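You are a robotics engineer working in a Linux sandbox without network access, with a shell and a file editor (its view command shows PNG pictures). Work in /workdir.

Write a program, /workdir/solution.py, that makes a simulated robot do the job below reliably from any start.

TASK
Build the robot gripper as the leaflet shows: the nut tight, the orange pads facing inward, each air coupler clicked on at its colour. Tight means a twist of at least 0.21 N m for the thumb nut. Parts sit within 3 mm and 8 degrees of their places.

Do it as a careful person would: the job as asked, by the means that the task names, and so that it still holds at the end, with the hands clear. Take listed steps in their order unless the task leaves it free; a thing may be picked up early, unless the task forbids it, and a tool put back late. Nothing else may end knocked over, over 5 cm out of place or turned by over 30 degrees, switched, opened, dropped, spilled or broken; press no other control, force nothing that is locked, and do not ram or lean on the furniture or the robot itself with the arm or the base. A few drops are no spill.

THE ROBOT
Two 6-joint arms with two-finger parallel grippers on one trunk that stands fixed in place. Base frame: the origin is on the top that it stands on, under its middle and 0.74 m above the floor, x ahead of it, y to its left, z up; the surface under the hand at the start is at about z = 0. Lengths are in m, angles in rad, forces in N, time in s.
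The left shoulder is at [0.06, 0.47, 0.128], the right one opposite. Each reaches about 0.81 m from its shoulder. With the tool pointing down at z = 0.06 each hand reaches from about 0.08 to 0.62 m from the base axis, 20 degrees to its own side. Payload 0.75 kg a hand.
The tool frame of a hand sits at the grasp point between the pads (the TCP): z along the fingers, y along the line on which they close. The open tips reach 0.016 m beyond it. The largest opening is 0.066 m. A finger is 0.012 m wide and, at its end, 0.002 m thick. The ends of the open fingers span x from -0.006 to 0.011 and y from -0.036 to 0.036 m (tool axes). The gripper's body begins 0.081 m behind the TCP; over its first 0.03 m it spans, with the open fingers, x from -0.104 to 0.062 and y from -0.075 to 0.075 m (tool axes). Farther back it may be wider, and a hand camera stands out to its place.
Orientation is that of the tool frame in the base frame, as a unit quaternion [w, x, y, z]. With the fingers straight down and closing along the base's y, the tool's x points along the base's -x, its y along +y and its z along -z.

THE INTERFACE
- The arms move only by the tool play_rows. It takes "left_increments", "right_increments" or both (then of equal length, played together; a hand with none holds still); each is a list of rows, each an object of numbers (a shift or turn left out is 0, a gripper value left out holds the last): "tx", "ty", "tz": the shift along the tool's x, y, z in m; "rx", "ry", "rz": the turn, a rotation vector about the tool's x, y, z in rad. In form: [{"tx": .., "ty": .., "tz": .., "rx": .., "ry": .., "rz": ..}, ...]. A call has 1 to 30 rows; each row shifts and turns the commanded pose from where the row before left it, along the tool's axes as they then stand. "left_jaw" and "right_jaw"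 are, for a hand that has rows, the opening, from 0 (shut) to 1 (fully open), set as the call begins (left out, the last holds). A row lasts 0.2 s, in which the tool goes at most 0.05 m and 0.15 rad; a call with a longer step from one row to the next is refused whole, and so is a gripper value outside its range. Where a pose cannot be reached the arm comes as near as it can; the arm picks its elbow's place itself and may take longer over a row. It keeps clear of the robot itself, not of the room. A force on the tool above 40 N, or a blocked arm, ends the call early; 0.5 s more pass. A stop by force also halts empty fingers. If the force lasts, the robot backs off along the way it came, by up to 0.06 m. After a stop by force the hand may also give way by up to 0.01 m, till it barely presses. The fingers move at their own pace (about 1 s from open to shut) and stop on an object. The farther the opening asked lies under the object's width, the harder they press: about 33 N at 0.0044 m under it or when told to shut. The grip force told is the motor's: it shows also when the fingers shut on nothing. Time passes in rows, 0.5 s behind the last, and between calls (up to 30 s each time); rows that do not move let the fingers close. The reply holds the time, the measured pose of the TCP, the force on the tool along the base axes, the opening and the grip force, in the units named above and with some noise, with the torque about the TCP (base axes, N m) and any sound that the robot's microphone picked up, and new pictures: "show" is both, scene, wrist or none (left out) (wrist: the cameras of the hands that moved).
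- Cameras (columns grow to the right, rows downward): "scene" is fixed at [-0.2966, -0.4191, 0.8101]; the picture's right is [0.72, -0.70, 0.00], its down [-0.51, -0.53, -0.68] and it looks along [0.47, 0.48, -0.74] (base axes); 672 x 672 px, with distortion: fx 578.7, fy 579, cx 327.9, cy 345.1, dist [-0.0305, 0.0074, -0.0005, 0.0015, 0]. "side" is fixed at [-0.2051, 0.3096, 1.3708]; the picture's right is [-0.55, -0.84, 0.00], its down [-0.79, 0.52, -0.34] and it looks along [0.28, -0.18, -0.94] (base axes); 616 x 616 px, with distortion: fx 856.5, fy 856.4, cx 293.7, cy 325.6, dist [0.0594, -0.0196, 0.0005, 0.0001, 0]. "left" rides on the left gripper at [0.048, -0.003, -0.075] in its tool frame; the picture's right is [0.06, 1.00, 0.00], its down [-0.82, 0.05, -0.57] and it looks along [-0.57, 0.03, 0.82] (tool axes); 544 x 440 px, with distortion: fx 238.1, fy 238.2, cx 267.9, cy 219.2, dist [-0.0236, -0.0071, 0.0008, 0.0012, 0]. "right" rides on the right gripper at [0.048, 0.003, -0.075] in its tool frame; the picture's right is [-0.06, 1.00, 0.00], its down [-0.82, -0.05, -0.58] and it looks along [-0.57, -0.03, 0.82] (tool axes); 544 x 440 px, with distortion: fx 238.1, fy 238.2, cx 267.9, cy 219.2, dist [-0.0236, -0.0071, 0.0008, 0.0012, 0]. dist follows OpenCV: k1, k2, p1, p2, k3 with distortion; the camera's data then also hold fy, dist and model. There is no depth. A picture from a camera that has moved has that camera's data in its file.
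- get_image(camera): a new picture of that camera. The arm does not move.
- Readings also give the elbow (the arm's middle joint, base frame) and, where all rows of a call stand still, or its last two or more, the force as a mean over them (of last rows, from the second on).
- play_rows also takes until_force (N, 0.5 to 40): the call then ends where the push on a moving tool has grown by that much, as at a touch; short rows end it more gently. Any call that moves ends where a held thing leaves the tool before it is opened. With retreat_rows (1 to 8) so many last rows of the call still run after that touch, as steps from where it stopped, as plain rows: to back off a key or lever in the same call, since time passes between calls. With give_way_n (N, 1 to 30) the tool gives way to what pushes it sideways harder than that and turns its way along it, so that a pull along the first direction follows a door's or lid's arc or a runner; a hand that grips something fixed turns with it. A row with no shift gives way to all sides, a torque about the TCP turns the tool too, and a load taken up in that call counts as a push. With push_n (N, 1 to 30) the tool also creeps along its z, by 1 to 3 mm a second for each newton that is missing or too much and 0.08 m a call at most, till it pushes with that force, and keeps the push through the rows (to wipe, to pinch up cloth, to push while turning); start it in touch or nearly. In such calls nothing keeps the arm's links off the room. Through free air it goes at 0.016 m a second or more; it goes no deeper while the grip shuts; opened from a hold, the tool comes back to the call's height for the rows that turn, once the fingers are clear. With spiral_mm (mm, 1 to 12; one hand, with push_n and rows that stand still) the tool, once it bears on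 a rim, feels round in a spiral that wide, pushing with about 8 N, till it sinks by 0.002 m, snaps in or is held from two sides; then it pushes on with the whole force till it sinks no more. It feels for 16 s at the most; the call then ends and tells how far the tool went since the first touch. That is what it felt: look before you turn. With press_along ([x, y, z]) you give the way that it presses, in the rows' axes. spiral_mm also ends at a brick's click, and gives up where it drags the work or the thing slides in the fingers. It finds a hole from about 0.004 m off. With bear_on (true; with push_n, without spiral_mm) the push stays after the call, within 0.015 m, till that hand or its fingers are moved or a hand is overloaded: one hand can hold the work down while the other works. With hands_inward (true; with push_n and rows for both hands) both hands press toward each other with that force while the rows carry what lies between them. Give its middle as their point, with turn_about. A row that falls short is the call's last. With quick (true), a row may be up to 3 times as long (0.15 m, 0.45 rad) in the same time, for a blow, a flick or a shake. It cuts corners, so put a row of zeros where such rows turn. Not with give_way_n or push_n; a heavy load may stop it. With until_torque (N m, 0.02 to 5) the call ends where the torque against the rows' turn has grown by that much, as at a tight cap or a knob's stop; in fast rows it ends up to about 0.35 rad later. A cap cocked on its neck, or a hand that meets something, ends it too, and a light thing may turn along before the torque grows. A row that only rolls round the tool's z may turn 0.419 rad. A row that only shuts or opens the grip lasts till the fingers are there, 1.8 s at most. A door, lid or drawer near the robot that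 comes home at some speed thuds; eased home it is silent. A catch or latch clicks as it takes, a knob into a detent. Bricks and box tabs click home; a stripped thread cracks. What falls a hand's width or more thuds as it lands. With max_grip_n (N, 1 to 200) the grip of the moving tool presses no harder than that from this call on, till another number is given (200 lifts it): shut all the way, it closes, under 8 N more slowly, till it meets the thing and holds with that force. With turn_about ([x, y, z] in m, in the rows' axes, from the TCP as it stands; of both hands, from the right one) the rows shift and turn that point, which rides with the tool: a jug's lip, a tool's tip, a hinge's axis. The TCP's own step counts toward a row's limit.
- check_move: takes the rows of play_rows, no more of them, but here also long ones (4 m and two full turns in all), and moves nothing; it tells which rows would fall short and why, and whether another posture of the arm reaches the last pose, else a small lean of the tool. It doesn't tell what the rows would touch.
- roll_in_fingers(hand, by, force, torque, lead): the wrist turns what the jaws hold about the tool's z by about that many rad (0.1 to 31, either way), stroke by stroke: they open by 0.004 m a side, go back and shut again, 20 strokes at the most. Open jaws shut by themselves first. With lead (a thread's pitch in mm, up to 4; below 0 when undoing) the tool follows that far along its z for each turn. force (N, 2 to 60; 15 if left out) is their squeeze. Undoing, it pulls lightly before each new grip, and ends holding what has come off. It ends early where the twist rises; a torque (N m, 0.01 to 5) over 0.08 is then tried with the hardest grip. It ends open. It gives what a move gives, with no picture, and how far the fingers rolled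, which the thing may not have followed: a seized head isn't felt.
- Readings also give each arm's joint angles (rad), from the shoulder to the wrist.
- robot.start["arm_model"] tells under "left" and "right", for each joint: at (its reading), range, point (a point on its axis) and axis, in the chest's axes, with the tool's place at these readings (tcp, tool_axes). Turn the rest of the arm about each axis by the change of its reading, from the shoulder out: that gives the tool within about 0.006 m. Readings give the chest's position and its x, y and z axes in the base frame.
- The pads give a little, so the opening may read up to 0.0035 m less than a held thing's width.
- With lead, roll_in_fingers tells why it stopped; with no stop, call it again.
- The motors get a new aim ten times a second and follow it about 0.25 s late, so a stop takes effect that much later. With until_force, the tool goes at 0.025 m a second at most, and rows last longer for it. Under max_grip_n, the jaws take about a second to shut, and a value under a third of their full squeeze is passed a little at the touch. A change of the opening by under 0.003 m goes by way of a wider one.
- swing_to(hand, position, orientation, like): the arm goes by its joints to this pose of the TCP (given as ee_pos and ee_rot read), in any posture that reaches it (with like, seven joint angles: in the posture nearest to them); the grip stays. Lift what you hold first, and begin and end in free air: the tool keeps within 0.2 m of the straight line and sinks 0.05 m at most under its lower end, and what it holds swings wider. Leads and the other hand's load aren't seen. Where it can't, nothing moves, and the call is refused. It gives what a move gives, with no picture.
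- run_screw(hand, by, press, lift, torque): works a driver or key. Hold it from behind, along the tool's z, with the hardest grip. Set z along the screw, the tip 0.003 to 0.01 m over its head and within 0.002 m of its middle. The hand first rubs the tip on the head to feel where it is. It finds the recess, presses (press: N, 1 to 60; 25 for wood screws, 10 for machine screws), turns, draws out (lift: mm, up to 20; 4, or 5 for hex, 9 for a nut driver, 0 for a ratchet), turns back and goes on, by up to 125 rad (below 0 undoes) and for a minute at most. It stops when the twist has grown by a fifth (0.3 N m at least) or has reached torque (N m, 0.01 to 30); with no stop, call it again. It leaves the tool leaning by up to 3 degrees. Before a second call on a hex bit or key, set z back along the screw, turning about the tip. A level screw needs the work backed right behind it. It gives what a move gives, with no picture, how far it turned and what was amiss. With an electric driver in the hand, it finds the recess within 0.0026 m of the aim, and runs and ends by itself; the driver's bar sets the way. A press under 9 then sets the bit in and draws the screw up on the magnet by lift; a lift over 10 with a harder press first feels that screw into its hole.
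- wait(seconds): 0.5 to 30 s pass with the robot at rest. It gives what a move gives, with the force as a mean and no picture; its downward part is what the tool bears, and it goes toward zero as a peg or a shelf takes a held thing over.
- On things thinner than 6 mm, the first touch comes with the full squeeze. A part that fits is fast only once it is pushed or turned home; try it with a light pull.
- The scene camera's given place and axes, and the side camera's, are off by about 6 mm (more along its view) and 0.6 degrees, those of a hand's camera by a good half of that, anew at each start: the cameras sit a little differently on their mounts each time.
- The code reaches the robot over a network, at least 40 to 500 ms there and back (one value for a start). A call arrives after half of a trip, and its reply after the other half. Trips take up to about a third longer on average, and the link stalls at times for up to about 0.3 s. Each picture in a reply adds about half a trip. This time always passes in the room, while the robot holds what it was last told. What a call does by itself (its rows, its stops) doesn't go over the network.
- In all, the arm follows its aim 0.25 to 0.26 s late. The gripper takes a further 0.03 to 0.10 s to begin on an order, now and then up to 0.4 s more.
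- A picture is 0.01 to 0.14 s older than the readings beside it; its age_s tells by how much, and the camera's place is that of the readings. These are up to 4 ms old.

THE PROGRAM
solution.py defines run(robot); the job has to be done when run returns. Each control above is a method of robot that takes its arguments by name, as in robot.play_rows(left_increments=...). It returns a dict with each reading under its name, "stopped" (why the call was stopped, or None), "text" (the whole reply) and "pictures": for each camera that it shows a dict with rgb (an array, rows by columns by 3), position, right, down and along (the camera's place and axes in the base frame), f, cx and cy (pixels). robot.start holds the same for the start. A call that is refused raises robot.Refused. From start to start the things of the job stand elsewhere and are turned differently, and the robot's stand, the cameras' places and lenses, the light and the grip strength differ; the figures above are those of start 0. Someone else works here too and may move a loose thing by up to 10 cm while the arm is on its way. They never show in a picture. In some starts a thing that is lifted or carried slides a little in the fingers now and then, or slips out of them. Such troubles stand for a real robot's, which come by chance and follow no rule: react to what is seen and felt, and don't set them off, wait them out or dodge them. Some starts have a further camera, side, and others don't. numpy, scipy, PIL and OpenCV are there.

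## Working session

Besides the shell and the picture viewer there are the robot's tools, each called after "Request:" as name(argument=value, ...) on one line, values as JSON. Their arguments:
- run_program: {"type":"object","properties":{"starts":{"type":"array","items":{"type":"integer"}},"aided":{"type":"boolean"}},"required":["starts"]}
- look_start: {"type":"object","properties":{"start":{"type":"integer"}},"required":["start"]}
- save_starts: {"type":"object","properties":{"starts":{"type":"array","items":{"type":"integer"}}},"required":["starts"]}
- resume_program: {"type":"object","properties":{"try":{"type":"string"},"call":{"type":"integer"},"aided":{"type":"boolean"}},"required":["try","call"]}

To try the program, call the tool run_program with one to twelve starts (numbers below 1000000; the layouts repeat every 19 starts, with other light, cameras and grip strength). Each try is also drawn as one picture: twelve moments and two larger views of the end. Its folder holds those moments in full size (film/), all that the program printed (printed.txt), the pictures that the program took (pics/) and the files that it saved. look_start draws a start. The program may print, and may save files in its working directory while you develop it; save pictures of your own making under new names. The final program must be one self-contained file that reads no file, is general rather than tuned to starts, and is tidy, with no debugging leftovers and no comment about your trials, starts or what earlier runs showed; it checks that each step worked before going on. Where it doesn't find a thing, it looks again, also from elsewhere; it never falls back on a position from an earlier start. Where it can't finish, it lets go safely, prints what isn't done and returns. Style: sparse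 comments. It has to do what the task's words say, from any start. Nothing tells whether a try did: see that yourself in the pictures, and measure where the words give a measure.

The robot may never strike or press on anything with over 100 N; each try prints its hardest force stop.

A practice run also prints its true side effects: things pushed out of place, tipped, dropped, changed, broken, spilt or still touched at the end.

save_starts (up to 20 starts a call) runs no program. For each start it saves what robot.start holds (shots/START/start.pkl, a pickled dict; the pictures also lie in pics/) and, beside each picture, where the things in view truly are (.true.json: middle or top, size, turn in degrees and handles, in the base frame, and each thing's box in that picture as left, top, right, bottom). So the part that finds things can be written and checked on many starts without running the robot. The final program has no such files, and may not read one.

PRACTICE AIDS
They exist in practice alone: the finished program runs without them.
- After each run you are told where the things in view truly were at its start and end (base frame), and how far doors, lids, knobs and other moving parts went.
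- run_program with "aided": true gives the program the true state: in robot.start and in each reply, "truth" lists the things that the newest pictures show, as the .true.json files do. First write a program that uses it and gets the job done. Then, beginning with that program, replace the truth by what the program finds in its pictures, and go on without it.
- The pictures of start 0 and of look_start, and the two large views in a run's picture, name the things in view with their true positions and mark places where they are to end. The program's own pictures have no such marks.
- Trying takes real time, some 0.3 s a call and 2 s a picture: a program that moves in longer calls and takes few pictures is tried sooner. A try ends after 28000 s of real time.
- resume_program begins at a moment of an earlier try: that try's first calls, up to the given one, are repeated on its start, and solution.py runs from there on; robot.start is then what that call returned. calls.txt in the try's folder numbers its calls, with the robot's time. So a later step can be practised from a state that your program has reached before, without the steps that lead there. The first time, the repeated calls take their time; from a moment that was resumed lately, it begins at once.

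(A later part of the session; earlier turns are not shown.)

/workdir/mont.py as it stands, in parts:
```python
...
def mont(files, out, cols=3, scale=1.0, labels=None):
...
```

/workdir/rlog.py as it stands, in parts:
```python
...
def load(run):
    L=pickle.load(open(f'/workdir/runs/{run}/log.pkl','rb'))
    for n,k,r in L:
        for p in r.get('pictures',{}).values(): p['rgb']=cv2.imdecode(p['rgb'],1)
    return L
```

```bash
cd /workdir; cat lib_plan.py lib_job.py lib_dev.py; cat mk.py b.sh
```

```text
from lib_cal import *


class Part:
    def __init__(self, kind, T):
        self.kind, self.T, self.seat = kind, T, None


class Scene:
    """Where things stand: the body, the parts, and whatever else is in the way."""

    def __init__(self, arms):
        self.body, self.parts, self.clutter = None, [], []
        self.trunk = [(np.eye(4), Cylinder(52, (0, 100), GREY)), (pose(R=rot([0, -.25, 0])), Cylinder(35, (0, 800), GREY))]
        self.trunk += [(flat(*arm.shoulder[:2]), Cylinder(55, (0, 170), GREY)) for arm in arms]

    def place_of(self, part):
        return part.T if part.seat is None else self.body @ part.seat

    def solids(self, but=None):
        return [(self.body, BODY.shape)] + [(self.place_of(p), p.kind.shape) for p in self.parts if p is not but]

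    def obstacles(self, near, but=None):
        return [(inv(T), shape) for T, shape in self.solids(but) if norm(T[:2, 3] - near[:2]) < shape.radius + 135]

    def gaps(self, T, opening, but=None, load=None):
        """The clearance of the fingers with their load, and that of the rest of the hand."""
        fingers, housing = hand_points(opening)
        if load is not None:
            fingers = np.r_[fingers, load]
        P = carry(T, np.r_[fingers, housing])
        gap = P[:, 2].copy()
        for into, solid in self.obstacles(T[:3, 3], but) + [(inv(S), solid) for S, solid in self.trunk + self.clutter]:
            gap = np.minimum(gap, -solid.depth(carry(into, P)))
        return gap[:len(fingers)].min(), gap[len(fingers):].min()


def raised(T, height):
    return pose(UP * height) @ T


def hold_of(kind, quarter, lean):
    """The part's pose in the tool frame when it is held."""
    pad = np.array([0 if kind is NUT else 2., 0, TIP])
    R = rot(UP * quarter * np.pi / 2) @ DOWN @ rot([0, lean, 0])
    return pose(pad) @ inv(pose(kind.hold + UP * 5 * abs(np.sin(lean)), R))


def strain(arm, scene, T, openings, rise, part):
    """How awkward it is to come down on the tool pose T; infinite if it can't be done."""
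    stretch = max(arm.stretch(T), arm.stretch(raised(T, rise)))
    q = arm.solve(T) if stretch < 0.99 else None
    if q is None or arm.room(q) < 0.1:
        return np.inf
    tips = min(scene.gaps(T, w, part)[0] for w in openings)
    housing = min(scene.gaps(raised(T, h), openings[0], part)[1] for h in (0, rise))
    if tips < -1 or housing < 4:
        return np.inf
    return (max(0, stretch - .93) * 25 + max(0, .35 - arm.room(q)) * 6
            + max(0, 3 - tips) * .8 + max(0, 8 - tips) * .1 + max(0, 25 - housing) * .1)


class Plan:
    def __init__(self, cost, arm, hold, width, yaw, seat):
        self.cost, self.arm, self.hold, self.width, self.yaw, self.seat = cost, arm, hold, width, yaw, seat
        self.opening = min(FULL_OPENING, width + 14)


def turns(kind, T):
    if not kind.round:
        return [T]
    return [T @ flat(yaw=a) for a in np.arange(18) * np.pi / 9]


def plan_move(arms, scene, part, seats):
    """The least awkward way to take the part and bring it to one of the seats (base frame), or None."""
    kind, best = part.kind, None
    rise = kind.gates[0] + 16 - kind.seats[0][2, 3] - kind.short
    for lean in np.array([0] if kind is NUT else [0, 12, -12, 24, -24]) * DEG:
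        if best and best.cost < abs(lean) * 8:
            break
        for arm in arms:
            for quarter in range(1 if kind.round else 4):
                hold, width = hold_of(kind, quarter, lean), kind.widths[quarter % len(kind.widths)]
                wide = min(FULL_OPENING, width + 14)
                picks = [(strain(arm, scene, raised(T @ inv(hold), 0), [wide + 4], 45, part), yaw_of(T))
                         for T in turns(kind, part.T)]
                cost, yaw = min(picks)
                if cost == np.inf:
                    continue
                for seat in [T for S in seats for T in turns(kind, S)]:
                    tool = raised(seat, kind.short) @ inv(hold)
                    inward = scene.body[:2, 3] - seat[:2, 3]
                    blind = 1 - tool[:2, 0] @ inward / norm(inward) if norm(inward) > 20 else 0
                    total = cost + abs(lean) * 8 + .5 * blind ** 2 + (quarter % 2) * .5
                    if best is None or total < best.cost:
                        total += strain(arm, scene, tool, [width + 4], rise, part)
                        if total < (best.cost if best else np.inf):
                            best = Plan(total, arm, hold, width, yaw, seat)
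    return best


def drawn_in(arm, T, height):
    """The pose over T at that height, nearer to the shoulder where the arm is too short."""
    T = raised(T, max(0, height - T[2, 3]))
    inward = (arm.shoulder - T[:3, 3]) * [1, 1, 0]
    while arm.stretch(T) > 0.985:
        T = pose(inward / norm(inward) * 5) @ T
    return T


def route(arm, scene, goal, opening, part=None, load=None):
    """Joint waypoints to the tool pose goal that keep the hand and its load clear."""
    def clearance(q):
        tips, housing = scene.gaps(arm.fk(q + arm.offsets), opening, part, load)
        return min(tips, housing)

    def slack(stops):
        worst = np.inf
        for a, b in zip([arm.q] + stops, stops):
            for u in np.linspace(0, 1, 3 + int(np.abs(b - a).max() / .08))[1:-1]:
                q = a + u * (b - a)
                p = arm.fk(q + arm.offsets)[:3, 3]
                wanted = min([22] + [gap - 2 + .15 * norm(p - at) for gap, at in ends])
                worst = min(worst, clearance(q) - wanted)
        return worst

    end, here = arm.solve(goal), arm.tool
    if end is None:
        raise Trouble('out of reach')
    ends = [(clearance(arm.q), here[:3, 3]), (clearance(end), goal[:3, 3])]
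    options = [[end]]
    for height in (120, 150, 185, 230):
        up, over = arm.solve(drawn_in(arm, here, height), arm.q), arm.solve(drawn_in(arm, goal, height), end)
        if up is not None and over is not None:
            options += [[up, end], [over, end], [up, over, end]]
            ready = arm.solve(ready_pose(arm))
            for rolls in ([up[5]], [over[5]], [up[5], over[5]]) if height > 150 else []:
                options.append([up] + [np.r_[ready[:5], roll] for roll in rolls] + [over, end])
    best = (-np.inf, None)
    for stops in sorted(options, key=len):
        room = slack(stops)
        if room >= 0:
            return stops
        best = max(best, (room, stops), key=lambda option: option[0])
    note('route slack', best[0])
    if best[0] < -14:
        raise Trouble('no clear way')
    return best[1]


def ready_pose(arm):
    return pose((230, np.sign(arm.shoulder[1]) * 290, 230), DOWN)


def parked_pose(arm):
    return pose((270, np.sign(arm.shoulder[1]) * 500, 270), DOWN)
from lib_plan import *


class Job:
    def __init__(self, robot):
        self.robot = robot
        self.arms = [Arm(robot, side) for side in ('left', 'right')]
        self.scene = Scene(self.arms)
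        self.active = None

    def travel(self, arm, goal, part=None, load=None, opening=None):
        if self.active not in (None, arm):
            self.park(self.active)
        self.active = arm
        for q in route(arm, self.scene, goal, opening or arm.opening, part, load):
            if np.abs(q - arm.q).max() > 0.01 or not arm.synced:
                try:
                    arm.swing(q)
                except self.robot.Refused as refusal:
                    note('refused', str(refusal)[:200])
                    raise Trouble('the move was refused')
                if arm.reply['stopped']:
                    raise Trouble('the arm was stopped')

    def park(self, arm):
        self.travel(arm, parked_pose(arm))
        self.active = None

    def body_views(self, arm):
        """Tool poses, far apart by the joints, from which the camera sees the body."""
        centre, options = self.scene.body[:3, 3] + UP * TOP, []
        out = centre - arm.shoulder
        facing = flat(yaw=np.arctan2(out[1], out[0]))[:3, :3]
        for lean in (-10, 5, 20, 35):
            for side in (-15, 0, 15):
                for roll in (-130, -65, 0, 65, 130):
                    R = facing @ rot([side * DEG, -lean * DEG, 0]) @ rot(UP * roll * DEG) @ DOWN
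                    T = pose(centre - R @ [10, 0, 95], R)
                    q = arm.solve(T) if arm.stretch(T) < 0.97 else None
                    if q is not None and arm.room(q) > 0.2 and min(self.scene.gaps(T, FULL_OPENING)) > 35:
                        options.append((np.r_[q[:3] * 2, R[:, 2] * 3, q[5] * .5], T))
        if not options:
            return []
        middle = np.mean([key for key, _ in options], 0)
        chosen = [min(options, key=lambda o: norm(o[0] - middle))]
        while len(chosen) < min(6, len(options)):
            chosen.append(max(options, key=lambda o: min(norm(o[0] - key) for key, _ in chosen)))
        return [raised(chosen[0][1], 30)] + [T for _, T in sorted(chosen[1:], key=lambda o: o[0][-1])]

    def calibrate(self):
        of_body, of_fingers, rough = [], [], self.scene.body
        for arm in self.arms:
            for i, T in enumerate(self.body_views(arm)):
                try:
                    self.travel(arm, drawn_in(arm, T, 0))
                except Trouble:
                    continue
                view = arm.look()
                of_fingers += sight_fingers(arm, view) if i < 3 else []
                found = sight_body(arm, view, self.scene.body)
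                for shift in ([12, 0], [-12, 0], [0, 12], [0, -12], [24, 0], [-24, 0], [0, 24], [0, -24]):
                    found = found or sight_body(arm, view, self.scene.body @ flat(*shift))
                of_body += found
                self.scene.body = calibrate(self.arms, rough, of_body, of_fingers)

    def refit(self, view, T, shape, pivot, sigmas, reaches, blockers=()):
        """Fits a pose near T, about the pivot in its own frame. Returns it with the share of edges met."""
        into = inv(view.T)
        others = [(into @ S, other, 0.7) for S, other in blockers if norm(S[:2, 3] - T[:2, 3]) < 130]
        x, _, share = fit(view, lambda v: into @ T @ about(pivot, v), shape, np.zeros(6), prior(*sigmas), reaches,
                          lambda v: others)
        return T @ about(pivot, x), share

    def refit_held(self, arm, view, part, hold, sigmas, reaches):
        into, pad = inv(arm.mount), (2, 0, TIP - 4)
        x, _, share = fit(view, lambda v: into @ about(pad, v) @ hold, part.kind.shape, np.zeros(6), prior(*sigmas),
                          reaches)
        note('  held', share, x[:3], x[3:] / DEG)
        show(view, into @ about(pad, x) @ hold, part.kind.shape)
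        return about(pad, x) @ hold, share

    def pick(self, part, plan):
        arm, kind = plan.arm, part.kind
        part.T = flat(*part.T[:2, 3], plan.yaw)
        arm.grip(plan.opening)
        self.travel(arm, raised(part.T @ inv(plan.hold), kind.shape.height - kind.hold[2] + 28))
        others = [s for s in self.scene.solids(part)]
        view = arm.look()
        T, share = self.refit(view, part.T, kind.shape, kind.hold, (6, 6, 1, .004, .004, .003 if kind.round else .1), (16, 12) + MEDIUM, others)
        note('  seen', share, untwist(inv(part.T) @ T))
        show(view, inv(view.T) @ T, kind.shape)
        part.T = flat(*T[:2, 3], yaw_of(T), T[2, 3])
        goal = part.T @ inv(plan.hold)
        arm.line(raised(goal, kind.shape.height - kind.hold[2] + 5), 12)
        note('  above', untwist(inv(goal) @ arm.tool)[:3])
        arm.line(goal, 6)
        note('  down', untwist(inv(goal) @ arm.tool)[:3], arm.force)
        for _ in range(2):
            if norm(arm.tool[:3, 3] - goal[:3, 3]) > 1.0:
                arm.line(goal)
                note('  down', untwist(inv(goal) @ arm.tool)[:3], arm.force)
        hold = inv(arm.tool) @ part.T
        hold[1, 3] -= carry(hold, kind.hold)[1]
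        arm.grip(0)
        note('  grip', arm.opening, untwist(inv(goal) @ arm.tool)[:3], arm.force)
        arm.line(raised(arm.tool, 25), 10, show='wrist')
        hold, share = self.refit_held(arm, arm.look(), part, hold, (1.5, .5, 1.5, .02, .04, .02), MEDIUM)
        return hold

    def observe(self, arm, part, hold, first=False):
        view = arm.look()
        hold, share = self.refit_held(arm, view, part, hold, (1.5, .5, 1.5, .02, .04, .02), MEDIUM if first else FINE)
        blockers = self.scene.solids(part)[1:] + [(arm.tool @ hold, part.kind.shape)]
        T, met = self.refit(view, self.scene.body, BODY.shape, UP * TOP, (2, 2, 1, .004, .004, .02), MEDIUM if first else FINE, blockers)
        note('  body', met, untwist(inv(self.scene.body @ pose(UP * TOP)) @ T @ pose(UP * TOP)), truth_of(arm.reply, part, T))
        show(view, inv(view.T) @ T, BODY.shape, [(inv(view.T) @ S, s, .7) for S, s in blockers])
        self.scene.body = T
        return hold

    def insert(self, part, plan, hold):
        arm, kind, scene = plan.arm, part.kind, self.scene
        seat = inv(scene.body) @ plan.seat

        def goal(height):
            return scene.body @ raised(seat, height - seat[2, 3]) @ inv(hold)

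        def error():
            return untwist(inv(seat) @ inv(scene.body) @ arm.tool @ hold) * [1, 1, 1, 1 / DEG, 1 / DEG, 1 / DEG]

        load = carry(hold, kind.shape.corners[::12, 0])
        self.travel(arm, goal(kind.gates[0] + 16), part, load)
        hold = self.observe(arm, part, hold, True)
        note(' hover', error())
        for height in (9, 5.5, 2.5):
            arm.line(goal(kind.gates[0] + height), 4, show='wrist')
            note(' moved', error())
            hold = self.observe(arm, part, hold)
            note(' hover', error(), arm.force)
        floor = seat[2, 3] + kind.short
        stages = [kind.gates[0] - 5] + [g + d for g in kind.gates[1:] for d in (3, -5)] + [floor - 2]
        if kind is NUT:
            stages = [kind.gates[0] - 5]
        for height in stages:
            arm.line(goal(height), 2.5)
            e = error()
            note(' push', height - seat[2, 3], e, arm.force, arm.reply['text'][-150:] if 'sound' in arm.reply['text'] or 'click' in arm.reply['text'] else '')
            if e[2] - (height - seat[2, 3]) > 3 and height > floor:
                arm.play([{}] * 3, push_n=12, spiral_mm=3)
                note(' spiral', error(), arm.force, arm.reply['text'])
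                resync(arm)
        if kind in (RED_COUPLER, BLUE_COUPLER, SENSOR, PISTON):
            for _ in range(3):
                arm.line(raised(arm.tool, -4), 2)
                note(' more', error(), arm.force, arm.reply['text'][-200:])
        if kind is NUT:
            for _ in range(3):
                arm.take(self.robot.roll_in_fingers(hand=arm.side, by=20, force=20, torque=0.3, lead=1.25))
                note(' roll', error(), arm.force, arm.opening, arm.reply['text'])
                arm.look()
                note('  truth', truth_of(arm.reply, part, scene.body))
                if 'twist' in arm.reply['text'] or 'tight' in arm.reply['text']:
                    break
            arm.synced = False
        else:
            hold = self.observe(arm, part, hold)
            note(' in', error())
            arm.line(raised(arm.tool, 0.5))
            arm.grip(plan.width + 5)
            note(' open', error(), arm.opening)
        part.seat = seat
        if arm.synced:
            arm.line(raised(arm.tool, 20), 5)
        else:
            arm.swing(arm.solve(raised(arm.tool, 20), arm.q))
        arm.line(drawn_in(arm, arm.tool, max(arm.tool[2, 3] + 15, 125)), 15, show='wrist')
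        show(arm.look(), inv(arm.look().T) @ scene.body @ seat, kind.shape)
        note(' done', truth_of(arm.reply, part, scene.body))

    def work(self):
        scene = self.scene
        aided_survey(self)
        for arm in self.arms:
            self.park(arm)
        self.calibrate()
        for kind in ORDER:
            taken = [p.seat[:2, 3] for p in scene.parts if p.kind is kind and p.seat is not None]
            seats = [scene.body @ S for S in kind.seats if all(norm(S[:2, 3] - t) > 10 for t in taken)]
            part = [p for p in scene.parts if p.kind is kind and p.seat is None][0]
            plan = plan_move(self.arms, scene, part, seats)
            note('PART', kind.name, plan and (plan.arm.side, plan.cost, plan.hold[:3, 2].round(2)), plan and plan.arm.reply['time_s'])
            hold = self.pick(part, plan)
            self.insert(part, plan, hold)
        self.park(self.active)


def resync(arm):
    arm.aim = arm.q - arm.softness(arm.q)[0]
    arm.way = np.zeros(6)
from lib_job import *
import pickle as _pk, time as _tm, traceback as _tb
np.set_printoptions(suppress=True, linewidth=200, precision=2)
_NOTES, _SHOWN, _LOG = [], [], []
def note(*a):
    _NOTES.append('%d ' % (len(_LOG) - 1) + ' '.join('%.2f' % v if isinstance(v, float) else str(v) for v in a).replace('\n', ' | '))
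def show(view, T, shape, blockers=()):
    _SHOWN.append((len(_LOG) - 1, view.project(carry(T, visible(view, T, shape, blockers)[:, 0])).astype(np.float32)))
class Logged:
    def __init__(s, robot): s._r = robot; s.start = robot.start; s.Refused = robot.Refused; _LOG.append(('start', {}, s._slim(robot.start))); s.t0 = _tm.time()
    def _slim(s, r):
        r = dict(r); r['pictures'] = {k: dict(p, rgb=cv2.imencode('.png', p['rgb'])[1]) for k, p in r.get('pictures', {}).items()}; return r
    def save(s):
        _pk.dump(_LOG, open('log.pkl', 'wb')); _pk.dump(_SHOWN, open('shown.pkl', 'wb')); open('notes.txt', 'w').write('\n'.join(_NOTES) + '\n'); print('real s', round(_tm.time() - s.t0))
    def __getattr__(s, name):
        f = getattr(s._r, name)
        def g(**k):
            try: r = f(**k)
            except s.Refused as e:
                _LOG.append((name, k, {'refused': str(e)})); raise
            _LOG.append((name, k, s._slim(r))); return r
        return g
def true_pose(t):
    return flat(t['centre'][0] * 1e3, t['centre'][1] * 1e3, (t['yaw'] - (90 if 'body' in t['name'] else 0)) * DEG)
def truth_of(reply, part, body):
    things = reply.get('truth') or []
    B = [true_pose(t) for t in things if 'body' in t['name']]
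    C = [t for t in things if t['name'] == part.kind.name]
    if not B or not C: return ''
    out = []
    for t in C:
        p = carry(inv(B[0]), np.array(t['centre']) * 1e3)
        if norm(p[:2]) < 70: out.append('T(r %.1f a %.0f foot %.0f yaw %.0f tilt %s)' % (norm(p[:2]), np.arctan2(p[1], p[0]) / DEG % 360, t['foot_top_z'][0] * 1e3, (t['yaw'] - yaw_of(B[0]) / DEG) % 360, t['tilt']))
    return ' '.join(out) + ' B%s' % np.r_[B[0][:2, 3], yaw_of(B[0]) / DEG].round()
def aided_survey(job):
    scene, kinds = job.scene, {k.name: k for k in ORDER}
    for t in job.robot.start['truth']:
        T = true_pose(t)
        if 'body' in t['name']: scene.body = T
        elif t['name'] in kinds: scene.parts.append(Part(kinds[t['name']], T))
        elif 'leaflet' in t['name']: scene.clutter.append((T @ flat(yaw=np.pi / 2) @ pose((-105, 0, 0), rot([0, .537, 0])), Box((0, 200), (-212, 212), (0, 310), GREY)))
        elif 'size' in t and t['centre'][2] > 0 and t['size'][2] > .03: scene.clutter.append((T, Box(np.array([-500, 500]) * t['size'][0], np.array([-500, 500]) * t['size'][1], (0, t['size'][2] * 1e3), GREY)))
def run(robot):
    robot = Logged(robot)
    try:
        Job(robot).work()
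    except Exception:
        note(_tb.format_exc()); print(_tb.format_exc()[-600:])
    robot.save()
import sys,re
out=''
for f in sys.argv[1:]:
    out+=re.sub(r'(?m)^from (vis0|kin0|lib\w*) import \*\n','',open(f).read())+'\n'
open('solution.py','w').write(out)
python3 mk.py lib_geo.py lib_parts.py lib_arm.py lib_cal.py lib_plan.py lib_job.py lib_dev.py
```

View /workdir/start0/pics/000_scene.png

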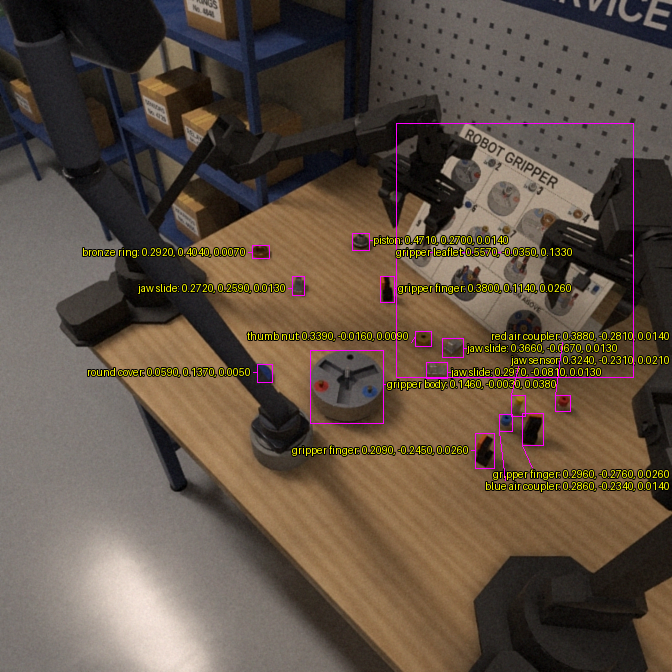

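```bash
cd /workdir; ls; ls runs runs/009_start3; cat dev.py rlog.py sv.py t2.py mont.py; cat shots/0/pics/*scene*.true.json | head -c 1500
```

```text
G.json
b.sh
cal1.pkl
cal1.py
cal2.pkl
cal2.py
cam.py
cs1.py
dev.py
ds1.py
e1.py
ft1.pkl
ft1.py
geo1.py
geo2.pkl
geo2.py
kin0.py
lib_arm.py
lib_cal.py
lib_dev.py
lib_geo.py
lib_job.py
lib_parts.py
lib_plan.py
logw.py
mk.py
mont.py
mv1.py
o1.txt
o2.txt
old_parts.py
pg1.pkl
pg1.py
pg2.py
pg3.py
pics
plot.py
rlog.py
runs
sg1.pkl
sg1.py
shots
solution.py
start0
sv.py
t1.py
t2.py
v
vis0.py
runs:
002_start3
003_start7
004_start7
005_start7
006_start1
007_start1
007_start2
008_start11
008_start13
008_start2
008_start4
009_start11
009_start3

runs/009_start3:
calls.txt
film
film.png
log.pkl
notes.txt
pics
printed.txt
shown.pkl
solution.py
from lib_geo import *
import rlog
from mont import mont
np.set_printoptions(suppress=True,linewidth=200,precision=2)
USED=[0,1,3,4,5,6]
def q2R(q): return Rotation.from_quat([q[1],q[2],q[3],q[0]]).as_matrix()
def read_pose(r,h): return pose(np.array(r[h+'_ee_pos'])*1e3,q2R(r[h+'_ee_rot']))
def shots(run):
    L=rlog.load(run); S=L[0][2]; out=[]
    for i,(n,k,r) in enumerate(L):
        if n=='note':
            r=L[i+1][2]; h=k['hand']
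            out.append(dict(tag=k['tag'],hand=h,T=k.get('T'),r=r,view=View(r['pictures'][h]),q=np.array(r[h+'_joint angles'])[USED],w=r[h+'_width']*1e3,tool=read_pose(r,h)))
    return S,out
def big(view,k): return cv2.resize(view.rgb[...,::-1],None,fx=k,fy=k,interpolation=cv2.INTER_CUBIC)
def dots(im,uv,k,col=(0,255,0),r=12):
    for u,v in uv:
        if abs(u)<5000 and abs(v)<5000: cv2.circle(im,(int(((u+.5)*k-.5)*16),int(((v+.5)*k-.5)*16)),r,col,-1,cv2.LINE_AA,4)
def draw(view,T,shape,im,k,col=(0,255,0),blockers=()):
    dots(im,view.project(carry(T,visible(view,T,shape,blockers)[:,0])),k,col)
def crop(im,view,P,k,half=60):
    u,v=(view.project(np.array(P,float))*k).astype(int); h=int(half*k)
    u=np.clip(u,0,im.shape[1]); v=np.clip(v,0,im.shape[0])
    return cv2.copyMakeBorder(im,h,h,h,h,0)[v:v+2*h,u:u+2*h]
def true_pose(t):
    return flat(t['centre'][0]*1e3,t['centre'][1]*1e3,(t['yaw']-(90 if 'body' in t['name'] else 0))*DEG)
class Kin:
    def __init__(s,start,hand):
        m=start['arm_model'][hand]; C=pose(np.array(start['chest position'])*1e3,np.array(start['chest axes']).T)
        s.q0=np.array(m['at'])[USED]; s.ax=np.array(m['axis'])[USED]@C[:3,:3].T; s.ax/=norm(s.ax,axis=1,keepdims=True)
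        s.pt=carry(C,np.array(m['point'])[USED]*1e3); s.lim=np.array(m['range'])[USED]
        s.T0=C@pose(np.array(m['tcp'])*1e3,Rotation.from_matrix(np.array(m['tool_axes']).T).as_matrix())
    def chain(s,q):
        T=np.eye(4); A=[];P=[]
        for a,p,d in zip(s.ax,s.pt,q-s.q0):
            A.append(T[:3,:3]@a); P.append(carry(T,p)); R=rot(a*d); T=T@pose(p-R@p,R)
        return T@s.T0,np.array(A),np.array(P)
    def fk(s,q): return s.chain(q)[0]
    def jac(s,q):
        T,A,P=s.chain(q); return T,np.c_[np.cross(A,T[:3,3]-P),A].T
    def ik(s,T,q):
        q=np.array(q,float); W=np.r_[[1e-3]*3,1,1,1]
        for i in range(60):
            F,J=s.jac(q); e=W*np.r_[T[:3,3]-F[:3,3],rotvec(T[:3,:3]@F[:3,:3].T)]; J=J*W[:,None]
            if np.abs(e).max()<1e-6: break
            d=np.linalg.solve(J.T@J+1e-6*np.eye(6),J.T@e); q+=d*min(1,0.4/np.abs(d).max())
        return q
    def grav(s,q):
        T,A,P=s.chain(q); out=np.zeros(6)
        for n,c,m in ((2,P[2],0.6),(4,P[4],0.9),(6,carry(T,np.array([-10,0,-110.])),0.9)):
            out[:n]+=(np.cross(A[:n],c-P[:n])@-UP)*m*9.81e-3
        return out
import pickle, cv2
def load(run):
    L=pickle.load(open(f'/workdir/runs/{run}/log.pkl','rb'))
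    for n,k,r in L:
        for p in r.get('pictures',{}).values(): p['rgb']=cv2.imdecode(p['rgb'],1)
    return L
"""sv.py run [-f] [-n] idx...: pictures of these calls with the fits drawn"""
import sys,pickle
from dev import *
run=sys.argv[1]; full='-f' in sys.argv; nod='-n' in sys.argv
L=pickle.load(open(f'runs/{run}/log.pkl','rb')); SH=pickle.load(open(f'runs/{run}/shown.pkl','rb')); ims=[]; lab=[]
for a in sys.argv[2:]:
    if a[0]=='-': continue
    i=int(a)
    while not L[i][2].get('pictures'): i-=1
    for cam,p in L[i][2]['pictures'].items():
        k=1 if full else 2
        im=cv2.resize(cv2.imdecode(p['rgb'],1)[...,::-1],None,fx=k,fy=k,interpolation=cv2.INTER_CUBIC); im=(255*(im/255.)**.7).astype(np.uint8)
        for n,(j,uv) in enumerate([s for s in SH if s[0]==i] if not nod else []): dots(im,uv,k,[(0,255,0),(255,0,255),(0,255,255),(255,255,0)][n%4],10)
        ims.append(im if full else im[130:500,330:740]); lab.append(str(i))
mont(ims,'v/a.png',3 if full else 4,1,lab)
import sys,pickle,time
exec(open('solution.py').read())
for i in map(int,sys.argv[1:]):
    S=pickle.load(open(f'shots/{i}/start.pkl','rb'))
    import json
    th={}
    for c in ('scene','side'):
        for t in json.load(open(f'shots/{i}/pics/000_{c}.true.json'))['things']: th[(t['name'],tuple(t.get('centre',())))]=t
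    S['truth']=list(th.values())
    class R: start=S
    job=Job(R); aided_survey(job); scene=job.scene; out=[]; t0=time.process_time()
    nv=[len(job.body_views(a)) for a in job.arms]
    for kind in ORDER:
        taken = [p.seat[:2, 3] for p in scene.parts if p.kind is kind and p.seat is not None]
        seats = [scene.body @ S for S in kind.seats if all(norm(S[:2, 3] - t) > 10 for t in taken)]
        ps=[p for p in scene.parts if p.kind is kind and p.seat is None]
        if not ps: out.append('missing'); continue
        part=ps[0]; plan = plan_move(job.arms, scene, part, seats)
        out.append('%s%.1f%s'%(plan.arm.side[0],plan.cost,'' if abs(plan.hold[2,2])>.999 else '/%d'%round(np.arccos(abs(plan.hold[2,2]))/DEG)) if plan else 'NONE(%s %d,%d)'%(kind.name,*part.T[:2,3]))
        part.seat=inv(scene.body)@(plan.seat if plan else seats[0])
    print(i,scene.body[:2,3],nv,' '.join(out),'%.0fs'%(time.process_time()-t0))
import sys, cv2, numpy as np
def mont(files, out, cols=3, scale=1.0, labels=None):
    ims=[cv2.imread(f) if isinstance(f,str) else f for f in files]
    ims=[cv2.resize(i,None,fx=scale,fy=scale,interpolation=cv2.INTER_AREA if scale<1 else cv2.INTER_CUBIC) for i in ims]
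    h=max(i.shape[0] for i in ims); w=max(i.shape[1] for i in ims)
    rows=(len(ims)+cols-1)//cols
    M=np.zeros((rows*h,cols*w,3),np.uint8)
    for k,i in enumerate(ims):
        r,c=divmod(k,cols); M[r*h:r*h+i.shape[0],c*w:c*w+i.shape[1]]=i
        lab=labels[k] if labels else (files[k].split('/')[-1][:-4] if isinstance(files[k],str) else str(k))
        cv2.putText(M,lab,(c*w+3,r*h+14),cv2.FONT_HERSHEY_SIMPLEX,0.45,(0,255,255),1,cv2.LINE_AA)
    cv2.imwrite(out,M)
if __name__=='__main__':
    mont(sys.argv[4:],sys.argv[1],int(sys.argv[2]),float(sys.argv[3]))
{"time_s": 0.0, "things": [{"name": "gripper body", "centre": [0.146, -0.003, 0.038], "size": [0.124, 0.124, 0.076], "yaw": 127.0, "tilt": 0, "foot_top_z": [0.0, 0.076], "box": [310, 350, 383, 423]}, {"name": "piston", "centre": [0.471, 0.27, 0.014], "size": [0.036, 0.036, 0.027], "yaw": 48.0, "tilt": 0, "foot_top_z": [0.0, 0.027], "box": [352, 233, 369, 250]}, {"name": "bronze ring", "centre": [0.292, 0.404, 0.007], "size": [0.036, 0.036, 0.013], "yaw": 103.0, "tilt": 0, "foot_top_z": [0.0, 0.013], "box": [252, 245, 269, 258]}, {"name": "jaw slide", "centre": [0.297, -0.081, 0.013], "size": [0.036, 0.02, 0.026], "yaw": 131.0, "tilt": 0, "foot_top_z": [0.0, 0.026], "box": [426, 362, 447, 378]}, {"name": "gripper finger", "centre": [0.38, 0.114, 0.026], "size": [0.025, 0.02, 0.052], "yaw": -41.0, "tilt": 0, "foot_top_z": [0.0, 0.053], "box": [380, 276, 394, 302]}, {"name": "jaw slide", "centre": [0.272, 0.259, 0.013], "size": [0.036, 0.02, 0.026], "yaw": 38.0, "tilt": 0, "foot_top_z": [0.0, 0.026], "box": [292, 276, 304, 295]}, {"name": "gripper finger", "centre": [0.296, -0.276, 0.026], "size": [0.025, 0.02, 0.052], "yaw": -144.0, "tilt": 0, "foot_top_z": [0.0, 0.053], "box": [522, 413, 543, 445]}, {"name": "jaw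 slide", "centre": [0.366, -0.067, 0.013], "size": [0.036, 0.02, 0.026], "yaw": 179.0, "tilt": 0, "foot_top_z": [0.0, 0.026], "box": [442, 338, 463, 357]}, {"name": "gripper finger", "centre": [0.209, -0.245, 0.026], "size": [0.025, 0.02, 0.052], "yaw": -82.0, "tilt": 
```

```bash
cd /workdir; cut -c1-190 runs/009_start3/notes.txt | sed -n '1,140p'
```

```text
4 sight left 0.69 [11.61 10.89 -3.36] [1.9  0.36 1.75]
4 calibrate 1 1.94 [ 0.08 -0.64 -0.06  1.26  0.39  0.4 ] [-0. -0. -0.  0. -0.  0.]
6 sight left 0.38 [-9.09 -9.49 -4.82] [-2.97  2.13 -2.22]
6 sight left 0.19 [-0.99 -3.61 -4.11] [ 4.69 -0.78 -2.74]
6 sight left 0.70 [  2.1  -11.49  -3.36] [1.17 1.22 0.2 ]
6 calibrate 2 1.83 [-0.31 -0.76  0.34  2.68 -0.   -0.39] [0. 0. 0. 0. 0. 0.]
8 sight left 0.72 [ 1.22 -1.01  1.42] [-1.14 -1.13 -0.86]
8 calibrate 3 1.95 [-0.39 -0.92  0.8   2.91 -0.12 -1.63] [ 0.  0.  0.  0. -0. -0.]
10 sight left 0.74 [ 1.04 -0.19 -0.85] [-0.74  0.04 -0.32]
10 calibrate 4 1.41 [-0.46 -0.53  0.28  3.21  0.08 -3.07] [-0.  0. -0. -0.  0.  0.]
12 sight left 0.83 [0.   0.04 0.27] [-0.16 -0.37  0.04]
12 calibrate 5 1.34 [-0.46 -0.49  0.24  3.18  0.1  -3.03] [-0.  0.  0. -0. -0. -0.]
14 sight left 0.72 [0.37 0.28 0.14] [ 0.23 -0.34 -0.15]
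14 calibrate 6 1.79 [-0.42 -0.6   0.3   3.12 -0.07 -1.17] [ 0.  0. -0.  0. -0.  0.]
17 sight right 0.85 [-2.32  2.25 -0.94] [-1.24  0.65  2.69]
17 calibrate 7 1.64 [-1.25 -0.56  0.3   3.14 -0.04 -1.39] [-0.5   0.11 -0.08 -0.38  0.04  0.93]
19 sight right 0.84 [-2.19 -0.46  1.35] [-1.58  1.86  0.49]
19 calibrate 8 2.53 [-0.95 -0.6   0.11  2.87  0.05 -0.  ] [-0.29  0.06  0.09 -0.69  0.13  0.65]
21 sight right 0.81 [-0.39  2.88 -1.86] [ 1.07 -0.17 -0.92]
21 calibrate 9 1.93 [-1.35 -0.7   0.43  3.08 -0.04 -0.64] [-0.07  0.13  0.15 -1.38 -0.16  1.06]
23 sight right 0.83 [ 1.22  0.13 -0.05] [-0.88  1.13  0.  ]
23 calibrate 10 1.31 [-1.35 -0.49  0.23  3.15  0.   -1.86] [ 0.1   0.24  0.02 -1.56 -0.14  2.43]
25 sight right 0.79 [-0.19 -0.61  0.02] [ 0.97 -0.03 -0.18]
25 calibrate 11 2.07 [-1.23 -0.67  0.28  3.02  0.05 -0.33] [ 0.09  0.1   0.15 -1.38 -0.13  1.11]
27 sight right 0.76 [0.06 0.27 0.13] [-1.32 -0.22 -0.08]
27 calibrate 12 1.50 [-1.2  -0.59  0.32  3.11 -0.02 -1.34] [ 0.22  0.16  0.14 -1.52 -0.18  2.22]
27 PART piston ('left', np.float64(3.55663434687134), array([ 0.,  0., -1.])) 32.10
31   seen 0.65 [ 2.96  1.59 -0.57  0.   -0.    0.  ]
32   above [  0.21   0.33 -13.67]
33   down [-0.92 -2.03  0.99] [ 0.5 -0.1  1.2]
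34   down [-0.52  0.3  -1.15] [-1.4 -0.6 -1.7]
35   down [ 0.22  0.06 -0.26] [ 1.1 -0.2  1.3]
36   grip 16.50 [ 0.31  0.03 -0.06] [ 0.2 -1.7  4.4]
37   held 0.56 [ 0.55 -0.16  0.12] [0.33 0.25 0.  ]
39   held 0.58 [-0.2   0.14  0.42] [ 0.57 -0.95  0.01]
39   body 0.83 [-0.14 -0.08  0.43  0.   -0.    0.  ] T(r 1.4 a 222 foot 90 yaw 281 tilt 1) B[174. -47. -87.]
39  hover [ 0.92  0.39 67.21 -0.32 -1.05 -0.13]
40  moved [ 1.02 -0.71 60.13 -0.2  -0.12 -0.02]
40   held 0.56 [-0.07  0.2   0.25] [ 0.97 -0.39  0.02]
40   body 0.80 [ 0.12 -0.17 -0.22 -0.   -0.    0.  ] T(r 1.0 a 177 foot 83 yaw 281 tilt 1) B[174. -47. -87.]
40  hover [ 1.37 -1.04 60.11 -1.18 -0.6  -0.08] [ 1.  -5.9  0.6]
41  moved [ 1.49 -0.02 57.76 -0.06 -0.1  -0.19]
41   held 0.59 [-0.03  0.1   0.22] [0.51 0.05 0.01]
41   body 0.82 [-0.07  0.24 -0.1  -0.   -0.   -0.  ] T(r 1.0 a 177 foot 81 yaw 281 tilt 2) B[174. -47. -87.]
41  hover [ 1.32  0.09 57.65 -0.6  -0.1  -0.1 ] [ 0.  -0.2  0.5]
42  moved [ 0.76  1.62 52.48  0.19 -0.27 -0.14]
42   held 0.57 [ 0.25 -0.04 -0.38] [ 0.09 -0.89 -0.01]
42   body 0.82 [ 0.01 -0.21  0.11  0.   -0.    0.  ] T(r 2.2 a 240 foot 75 yaw 281 tilt 3) B[174. -47. -87.]
42  hover [ 0.96  1.32 52.76  0.12 -1.2  -0.19] [-0.8  2.3 -0.7]
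43  push 47.00 [ 0.41  1.58 52.52  0.13  0.18 -0.01] [ 0.6 -4.6  4.4] 
44  spiral [-0.88 -0.44 -2.41 -0.24  0.87  0.45] [-2.6  8.7  9. ] time_s: 111.6 | left_ee_pos: [0.1761, -0.0479, 0.0534] | left_ee_rot: [-0.009, -0.607, 0.795, -0.009] | left_contact_force: 
45  push 30.00 [-0.8  -0.26 18.48  0.08 -0.36  0.6 ] [ 0.1  1.7 -1.6] 
46  push 22.00 [-0.61 -0.38 16.61  0.1  -0.12  0.34] [ 1.1 -3.1  0.1] 
47  push -2.00 [-0.48 -0.25 -2.17  0.18 -0.25  0.21] [-1.8  2.8 16. ] 
48  more [-0.9  -0.41 -3.15  0.08  0.12  0.31] [-1.5  3.7 17.6] -0.025, -0.4571, 0.4221] | left joints allow a turn about the tool's z of: [5.585, -0.349] | chest position: [0.0002, -0.0001,
49  more [-1.86 -0.45 -5.04 -0.06  0.32  0.17] [-1.   4.4 19.4] -0.025, -0.4571, 0.4221] | left joints allow a turn about the tool's z of: [5.585, -0.349] | chest position: [0.0002, -0.0001,
50  more [-1.9  -0.49 -5.14 -0.11  0.4   0.18] [-1.5  7.1 24.3] -0.025, -0.4571, 0.4221] | left joints allow a turn about the tool's z of: [5.585, -0.349] | chest position: [0.0002, -0.0001,
51   held 0.20 [-0.86 -0.07 -0.16] [ 0.34 -0.92  0.  ]
51   body 0.76 [-0.22 -0.01  0.23 -0.   -0.   -0.  ] T(r 1.0 a 357 foot 22 yaw 273 tilt 0) B[174. -47. -87.]
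51  in [-0.9  -0.82 -5.26 -0.45 -0.6   0.2 ]
53  open [-2.25 -0.07 -4.95 -0.27 -0.89  0.02] 19.10
55  done T(r 1.0 a 357 foot 22 yaw 272 tilt 0) B[175. -48. -87.]
55 PART bronze ring ('left', np.float64(2.4000814018544157), array([ 0.,  0., -1.])) 131.10
59   seen 0.65 [2.21 2.19 0.65 0.   0.   0.  ]
60   above [ -0.85  -0.79 -13.64]
61   down [ 0.96 -0.38  1.32] [ 0.  -0.2  0. ]
62   down [1.17 0.33 1.19] [-0.1  2.4 -1.2]
63   down [-0.41  1.23 -0.58] [-0.3  0.1 -1.9]
64   grip 34.30 [-1.25  1.54 -1.67] [ 1.1 -1.3 -0.6]
65   held 0.63 [0.76 0.55 0.86] [-0.16  2.85  0.02]
68   held 0.41 [ 0.66 -0.07 -0.11] [ 0.11 -1.05 -0.02]
68   body 0.71 [ 2.05  1.7  -0.18 -0.    0.   -0.01] T(r 3.6 a 211 foot 59 yaw 355 tilt 15) B[175. -49. -87.]
68  hover [-3.16  0.52 28.41  0.08 -1.05  0.39]
69  moved [-0.95 -0.46 22.62 -0.12 -0.12 -0.31]
69   held 0.34 [-0.01 -0.02  0.06] [ 0.34 -0.01 -0.01]
69   body 0.72 [ 0.29 -0.5  -0.07  0.    0.   -0.  ] T(r 1.4 a 222 foot 54 yaw 354 tilt 14) B[175. -49. -87.]
69  hover [-0.85  0.03 22.63 -0.53 -0.19 -0.26] [-0.4  5.2 -1. ]
70  moved [ 1.32 -0.18 17.94  0.1   0.28 -0.18]
70   held 0.35 [0.16 0.01 0.  ] [ 0.12 -0.75 -0.  ]
70   body 0.73 [ 0.15  0.18  0.28  0.   -0.    0.  ] T(r 1.0 a 357 foot 49 yaw 354 tilt 14) B[175. -49. -87.]
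70  hover [ 1.1  -0.24 17.63 -0.02 -0.43 -0.29] [ 0.4  5.1 -1.8]
71  moved [-0.04 -1.86 17.15 -0.5  -0.13  0.33]
71   held 0.32 [-0.2   0.03  0.27] [ 0.24 -0.71  0.  ]
71   body 0.71 [-0.38 -0.15 -0.07 -0.    0.    0.  ] T(r 2.2 a 294 foot 49 yaw 355 tilt 14) B[175. -49. -87.]
71  hover [ 0.7  -2.01 16.92 -0.76 -0.88  0.27] [ 0.4 -0.2 -0.1]
72  push 8.00 [ 0.88 -0.66 12.15 -0.4  -0.45  0.13] [-1.5  0.8  3.4] 
73  spiral [ 1.53 -0.66  6.12 -0.8  -1.03 -0.41] [-1.  -1.4  5.2] time_s: 175.3 | left_ee_pos: [0.1786, -0.0562, 0.0654] | left_ee_rot: [0.032, 0.392, 0.919, 0.01] | left_contact_force: [-1.
74  push 5.00 [ 1.27 -0.14  6.05 -0.39 -0.48  0.29] [-0.6  0.1  6.7] 
75   held 0.34 [-0.08  0.02  0.54] [-0.57 -2.84 -0.01]
75   body 0.71 [ 0.68  0.36  0.09 -0.   -0.   -0.02] T(r 0.0 a 256 foot 40 yaw 356 tilt 10) B[175. -49. -88.]
75  in [ 1.24  0.19  5.36  0.23 -3.28  1.16]
77  open [ 1.14  3.12  5.71  0.87 -3.    1.3 ] 40.30
79  done T(r 1.0 a 358 foot 36 yaw 356 tilt 0) B[175. -49. -88.]
79 PART jaw slide ('left', np.float64(1.0905099189988017), array([ 0.,  0., -1.])) 183.30
82   seen 0.60 [ 0.45 -1.19  0.03  0.   -0.    0.06]
83   above [ -1.01   0.35 -16.26]
84   down [ 0.63 -1.17 -0.81] [ 0.7 -0.1  2.1]
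85   down [ 0.62 -0.83 -0.01] [-0.3  0.2  1.7]
86   down [0.23 1.03 1.78] [-0.3 -0.7  0.4]
87   grip 11.20 [0.36 1.08 1.58] [-0.7 -1.1  3. ]
88   held 0.54 [-1.16  0.6   1.22] [-0.44  1.83  1.18]
91   held 0.79 [-0.08  0.09  0.99] [ 0.38  0.38 -0.15]
91   body 0.72 [-0.54 -1.18  0.2   0.    0.    0.  ] T(r 34.7 a 301 foot 64 yaw 300 tilt 2) B[175. -49. -88.]
91  hover [-1.22  0.9  24.6  -0.48  0.55  0.07]
92  moved [-0.44 -0.5  21.48 -0.11  0.01 -0.14]
92   held 0.76 [ 0.02  0.   -0.11] [ 0.24  0.36 -0.26]
92   body 0.73 [-0.08  0.01  0.05  0.   -0.   -0.  ] T(r 35.0 a 299 foot 60 yaw 300 tilt 2) B[175. -49. -88.]
92  hover [-0.56 -0.53 21.63 -0.45  0.28  0.13] [ 1.7 -6.5 -1. ]
93  moved [-0.17  0.16 17.52 -0.14  0.14  0.05]
93   held 0.70 [-0.07 -0.01  0.09] [-0.14 -0.02 -0.08]
93   body 0.74 [-0.3  -0.18 -0.18  0.    0.    0.  ] T(r 35.5 a 300 foot 57 yaw 300 tilt 3) B[175. -49. -88.]
93  hover [-0.11  0.51 17.65  0.    0.06  0.08] [ 0.8 -6.6 -0.6]
94  moved [-0.26  0.29 14.64  0.02  0.06 -0.  ]
94   held 0.76 [-0.05 -0.01  0.25] [-0.12  0.69 -0.11]
94   body 0.73 [ 0.27  0.1  -0.05  0.   -0.   -0.  ] T(r 35.5 a 300 foot 54 yaw 300 tilt 3) B[175. -49. -88.]
94  hover [-0.49  0.09 14.52  0.09  0.74  0.23] [ 0.4 -5.8 -0.9]
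95  push 7.00 [ 0.28 -0.28  8.46  0.11 -0.16 -0.27] [ 1.4 -5.7  0.1] 
96  push -2.00 [ 0.47  0.74 -1.23  0.14 -0.2  -0.15] [ 0.5 -1.5  9.7] 
97   held 0.49 [ 0.03 -0.05 -0.12] [ 0.14  0.23 -0.57]
97   body 0.76 [ 0.1  -0.02  0.06 -0.    0.   -0.  ] T(r 36.1 a 302 foot 38 yaw 300 tilt 3) B[175. -49. -88.]
97  in [ 0.28  0.51 -1.14  0.01  0.03  0.42]
99  open [-0.52  1.24 -0.74 -0.09  0.27  0.52] 16.20
101  done T(r 36.9 a 301 foot 38 yaw 300 tilt 0) B[175. -49. -88.]
101 PART jaw slide ('left', np.float64(1.4960976405808384), array([ 0.,  0., -1.])) 216.30
105   seen 0.51 [ 0.68 -0.8   0.86  0.    0.    0.03]
106   above [ -0.11  -0.28 -17.82]
107   down [0.5  1.28 1.37] [0.5 0.5 1.2]
108   down [-0.71  0.28  1.08] [-1.3  1.1  0.2]
109   down [-0.33  0.35 -0.25] [ 0.7  0.9 -1.8]
110   grip 11.20 [-0.97 -1.06 -1.95] [ 1.8 -1.8  0.4]
111   held 0.57 [-0.25  0.35  0.81] [-0.64  0.67  0.28]
114   held 0.74 [-0.03  0.09  0.95] [-0.18 -0.35 -0.02]
114   body 0.71 [ 0.9   1.94 -0.18 -0.   -0.    0.  ] T(r 36.9 a 301 foot 38 yaw 300 tilt 0) T(r 37.2 a 184 foot 65 yaw 180 tilt 1) B[175. -49. -88.]
114  hover [ 0.75  2.6  26.54  0.25  0.25 -0.42]
115  moved [ 2.18  1.47 19.6   0.17 -0.63 -0.14]
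115   held 0.67 [-0.31  0.15  0.57] [-0.01  0.21 -0.23]
115   body 0.68 [-0.01 -0.15 -0.09  0.   -0.   -0.  ] T(r 36.9 a 301 foot 38 yaw 300 tilt 0) T(r 38.1 a 183 foot 57 yaw 180 tilt 1) B[175. -49. -88.]
115  hover [ 2.02  1.63 19.2   0.01 -0.72  0.24] [-0.6  2.1  0.4]
116  moved [-0.95  0.04 19.02 -0.02  0.06 -0.13]
116   held 0.73 [-0.5   0.32  0.97] [-0.32  0.05 -0.34]
```

```bash
cd /workdir; python3 - <<'E'
from mont import mont
mont([f'shots/{i}/pics/000_{c}.png' for i in (0,8,14) for c in ('left','right')],'v/a.png',3,1)
import pickle,numpy as np
for i in range(19):
    S=pickle.load(open(f'shots/{i}/start.pkl','rb')); print(i,np.round(S['left_ee_pos'],2),np.round(S['right_ee_pos'],2),list(S['pictures']), np.round(S['pictures']['scene']['position'],2))
E
```

```text
0 [0.35 0.05 0.23] [ 0.32 -0.27  0.28] ['scene', 'right', 'left', 'side'] [-0.3  -0.42  0.81]
1 [0.33 0.12 0.23] [ 0.32 -0.16  0.27] ['scene', 'right', 'left', 'side'] [-0.23 -0.51  1.16]
2 [0.31 0.18 0.28] [ 0.32 -0.15  0.25] ['scene', 'right', 'left', 'side'] [-0.25 -0.49  0.7 ]
3 [0.33 0.12 0.23] [ 0.36 -0.21  0.23] ['scene', 'right', 'left', 'side'] [-0.21 -0.32  0.82]
4 [0.36 0.21 0.23] [ 0.28 -0.04  0.26] ['scene', 'right', 'left', 'side'] [-0.63 -1.03  1.01]
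5 [0.34 0.24 0.26] [ 0.34 -0.07  0.23] ['scene', 'right', 'left', 'side'] [-0.48 -0.64  0.99]
6 [0.35 0.23 0.23] [ 0.34 -0.09  0.23] ['scene', 'right', 'left', 'side'] [-0.41  1.02  1.26]
7 [0.33 0.13 0.23] [ 0.32 -0.15  0.26] ['scene', 'right', 'left', 'side'] [-0.4  -0.52  0.72]
8 [0.34 0.09 0.23] [ 0.36 -0.21  0.23] ['scene', 'right', 'left', 'side'] [-0.08 -0.34  0.88]
9 [0.32 0.27 0.29] [ 0.35 -0.05  0.23] ['scene', 'right', 'left', 'side'] [-0.01  0.77  1.16]
10 [0.33 0.13 0.23] [ 0.33 -0.13  0.26] ['scene', 'right', 'left', 'side'] [-0.16 -0.43  0.81]
11 [0.33 0.14 0.23] [ 0.33 -0.12  0.26] ['scene', 'right', 'left', 'side'] [-0.29 -0.56  0.64]
12 [0.28 0.09 0.28] [ 0.35 -0.23  0.23] ['scene', 'right', 'left', 'side'] [-0.34 -0.89  0.9 ]
13 [0.29 0.02 0.23] [ 0.27 -0.22  0.31] ['scene', 'right', 'left', 'side'] [ 0.17 -0.98  0.86]
14 [0.34 0.07 0.23] [ 0.29 -0.2   0.3 ] ['scene', 'right', 'left', 'side'] [-0.93  1.2   1.51]
15 [0.34 0.07 0.23] [ 0.34 -0.24  0.26] ['scene', 'right', 'left', 'side'] [-0.51 -0.79  0.82]
16 [0.32 0.15 0.27] [ 0.32 -0.16  0.23] ['scene', 'right', 'left', 'side'] [-0.34  0.42  0.81]
17 [0.33 0.13 0.26] [ 0.39 -0.26  0.23] ['scene', 'right', 'left', 'side'] [-0.25  0.59  0.67]
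18 [0.34 0.3  0.27] [ 0.28 -0.04  0.27] ['scene', 'right', 'left', 'side'] [ 0.65 -0.58  0.78]
```

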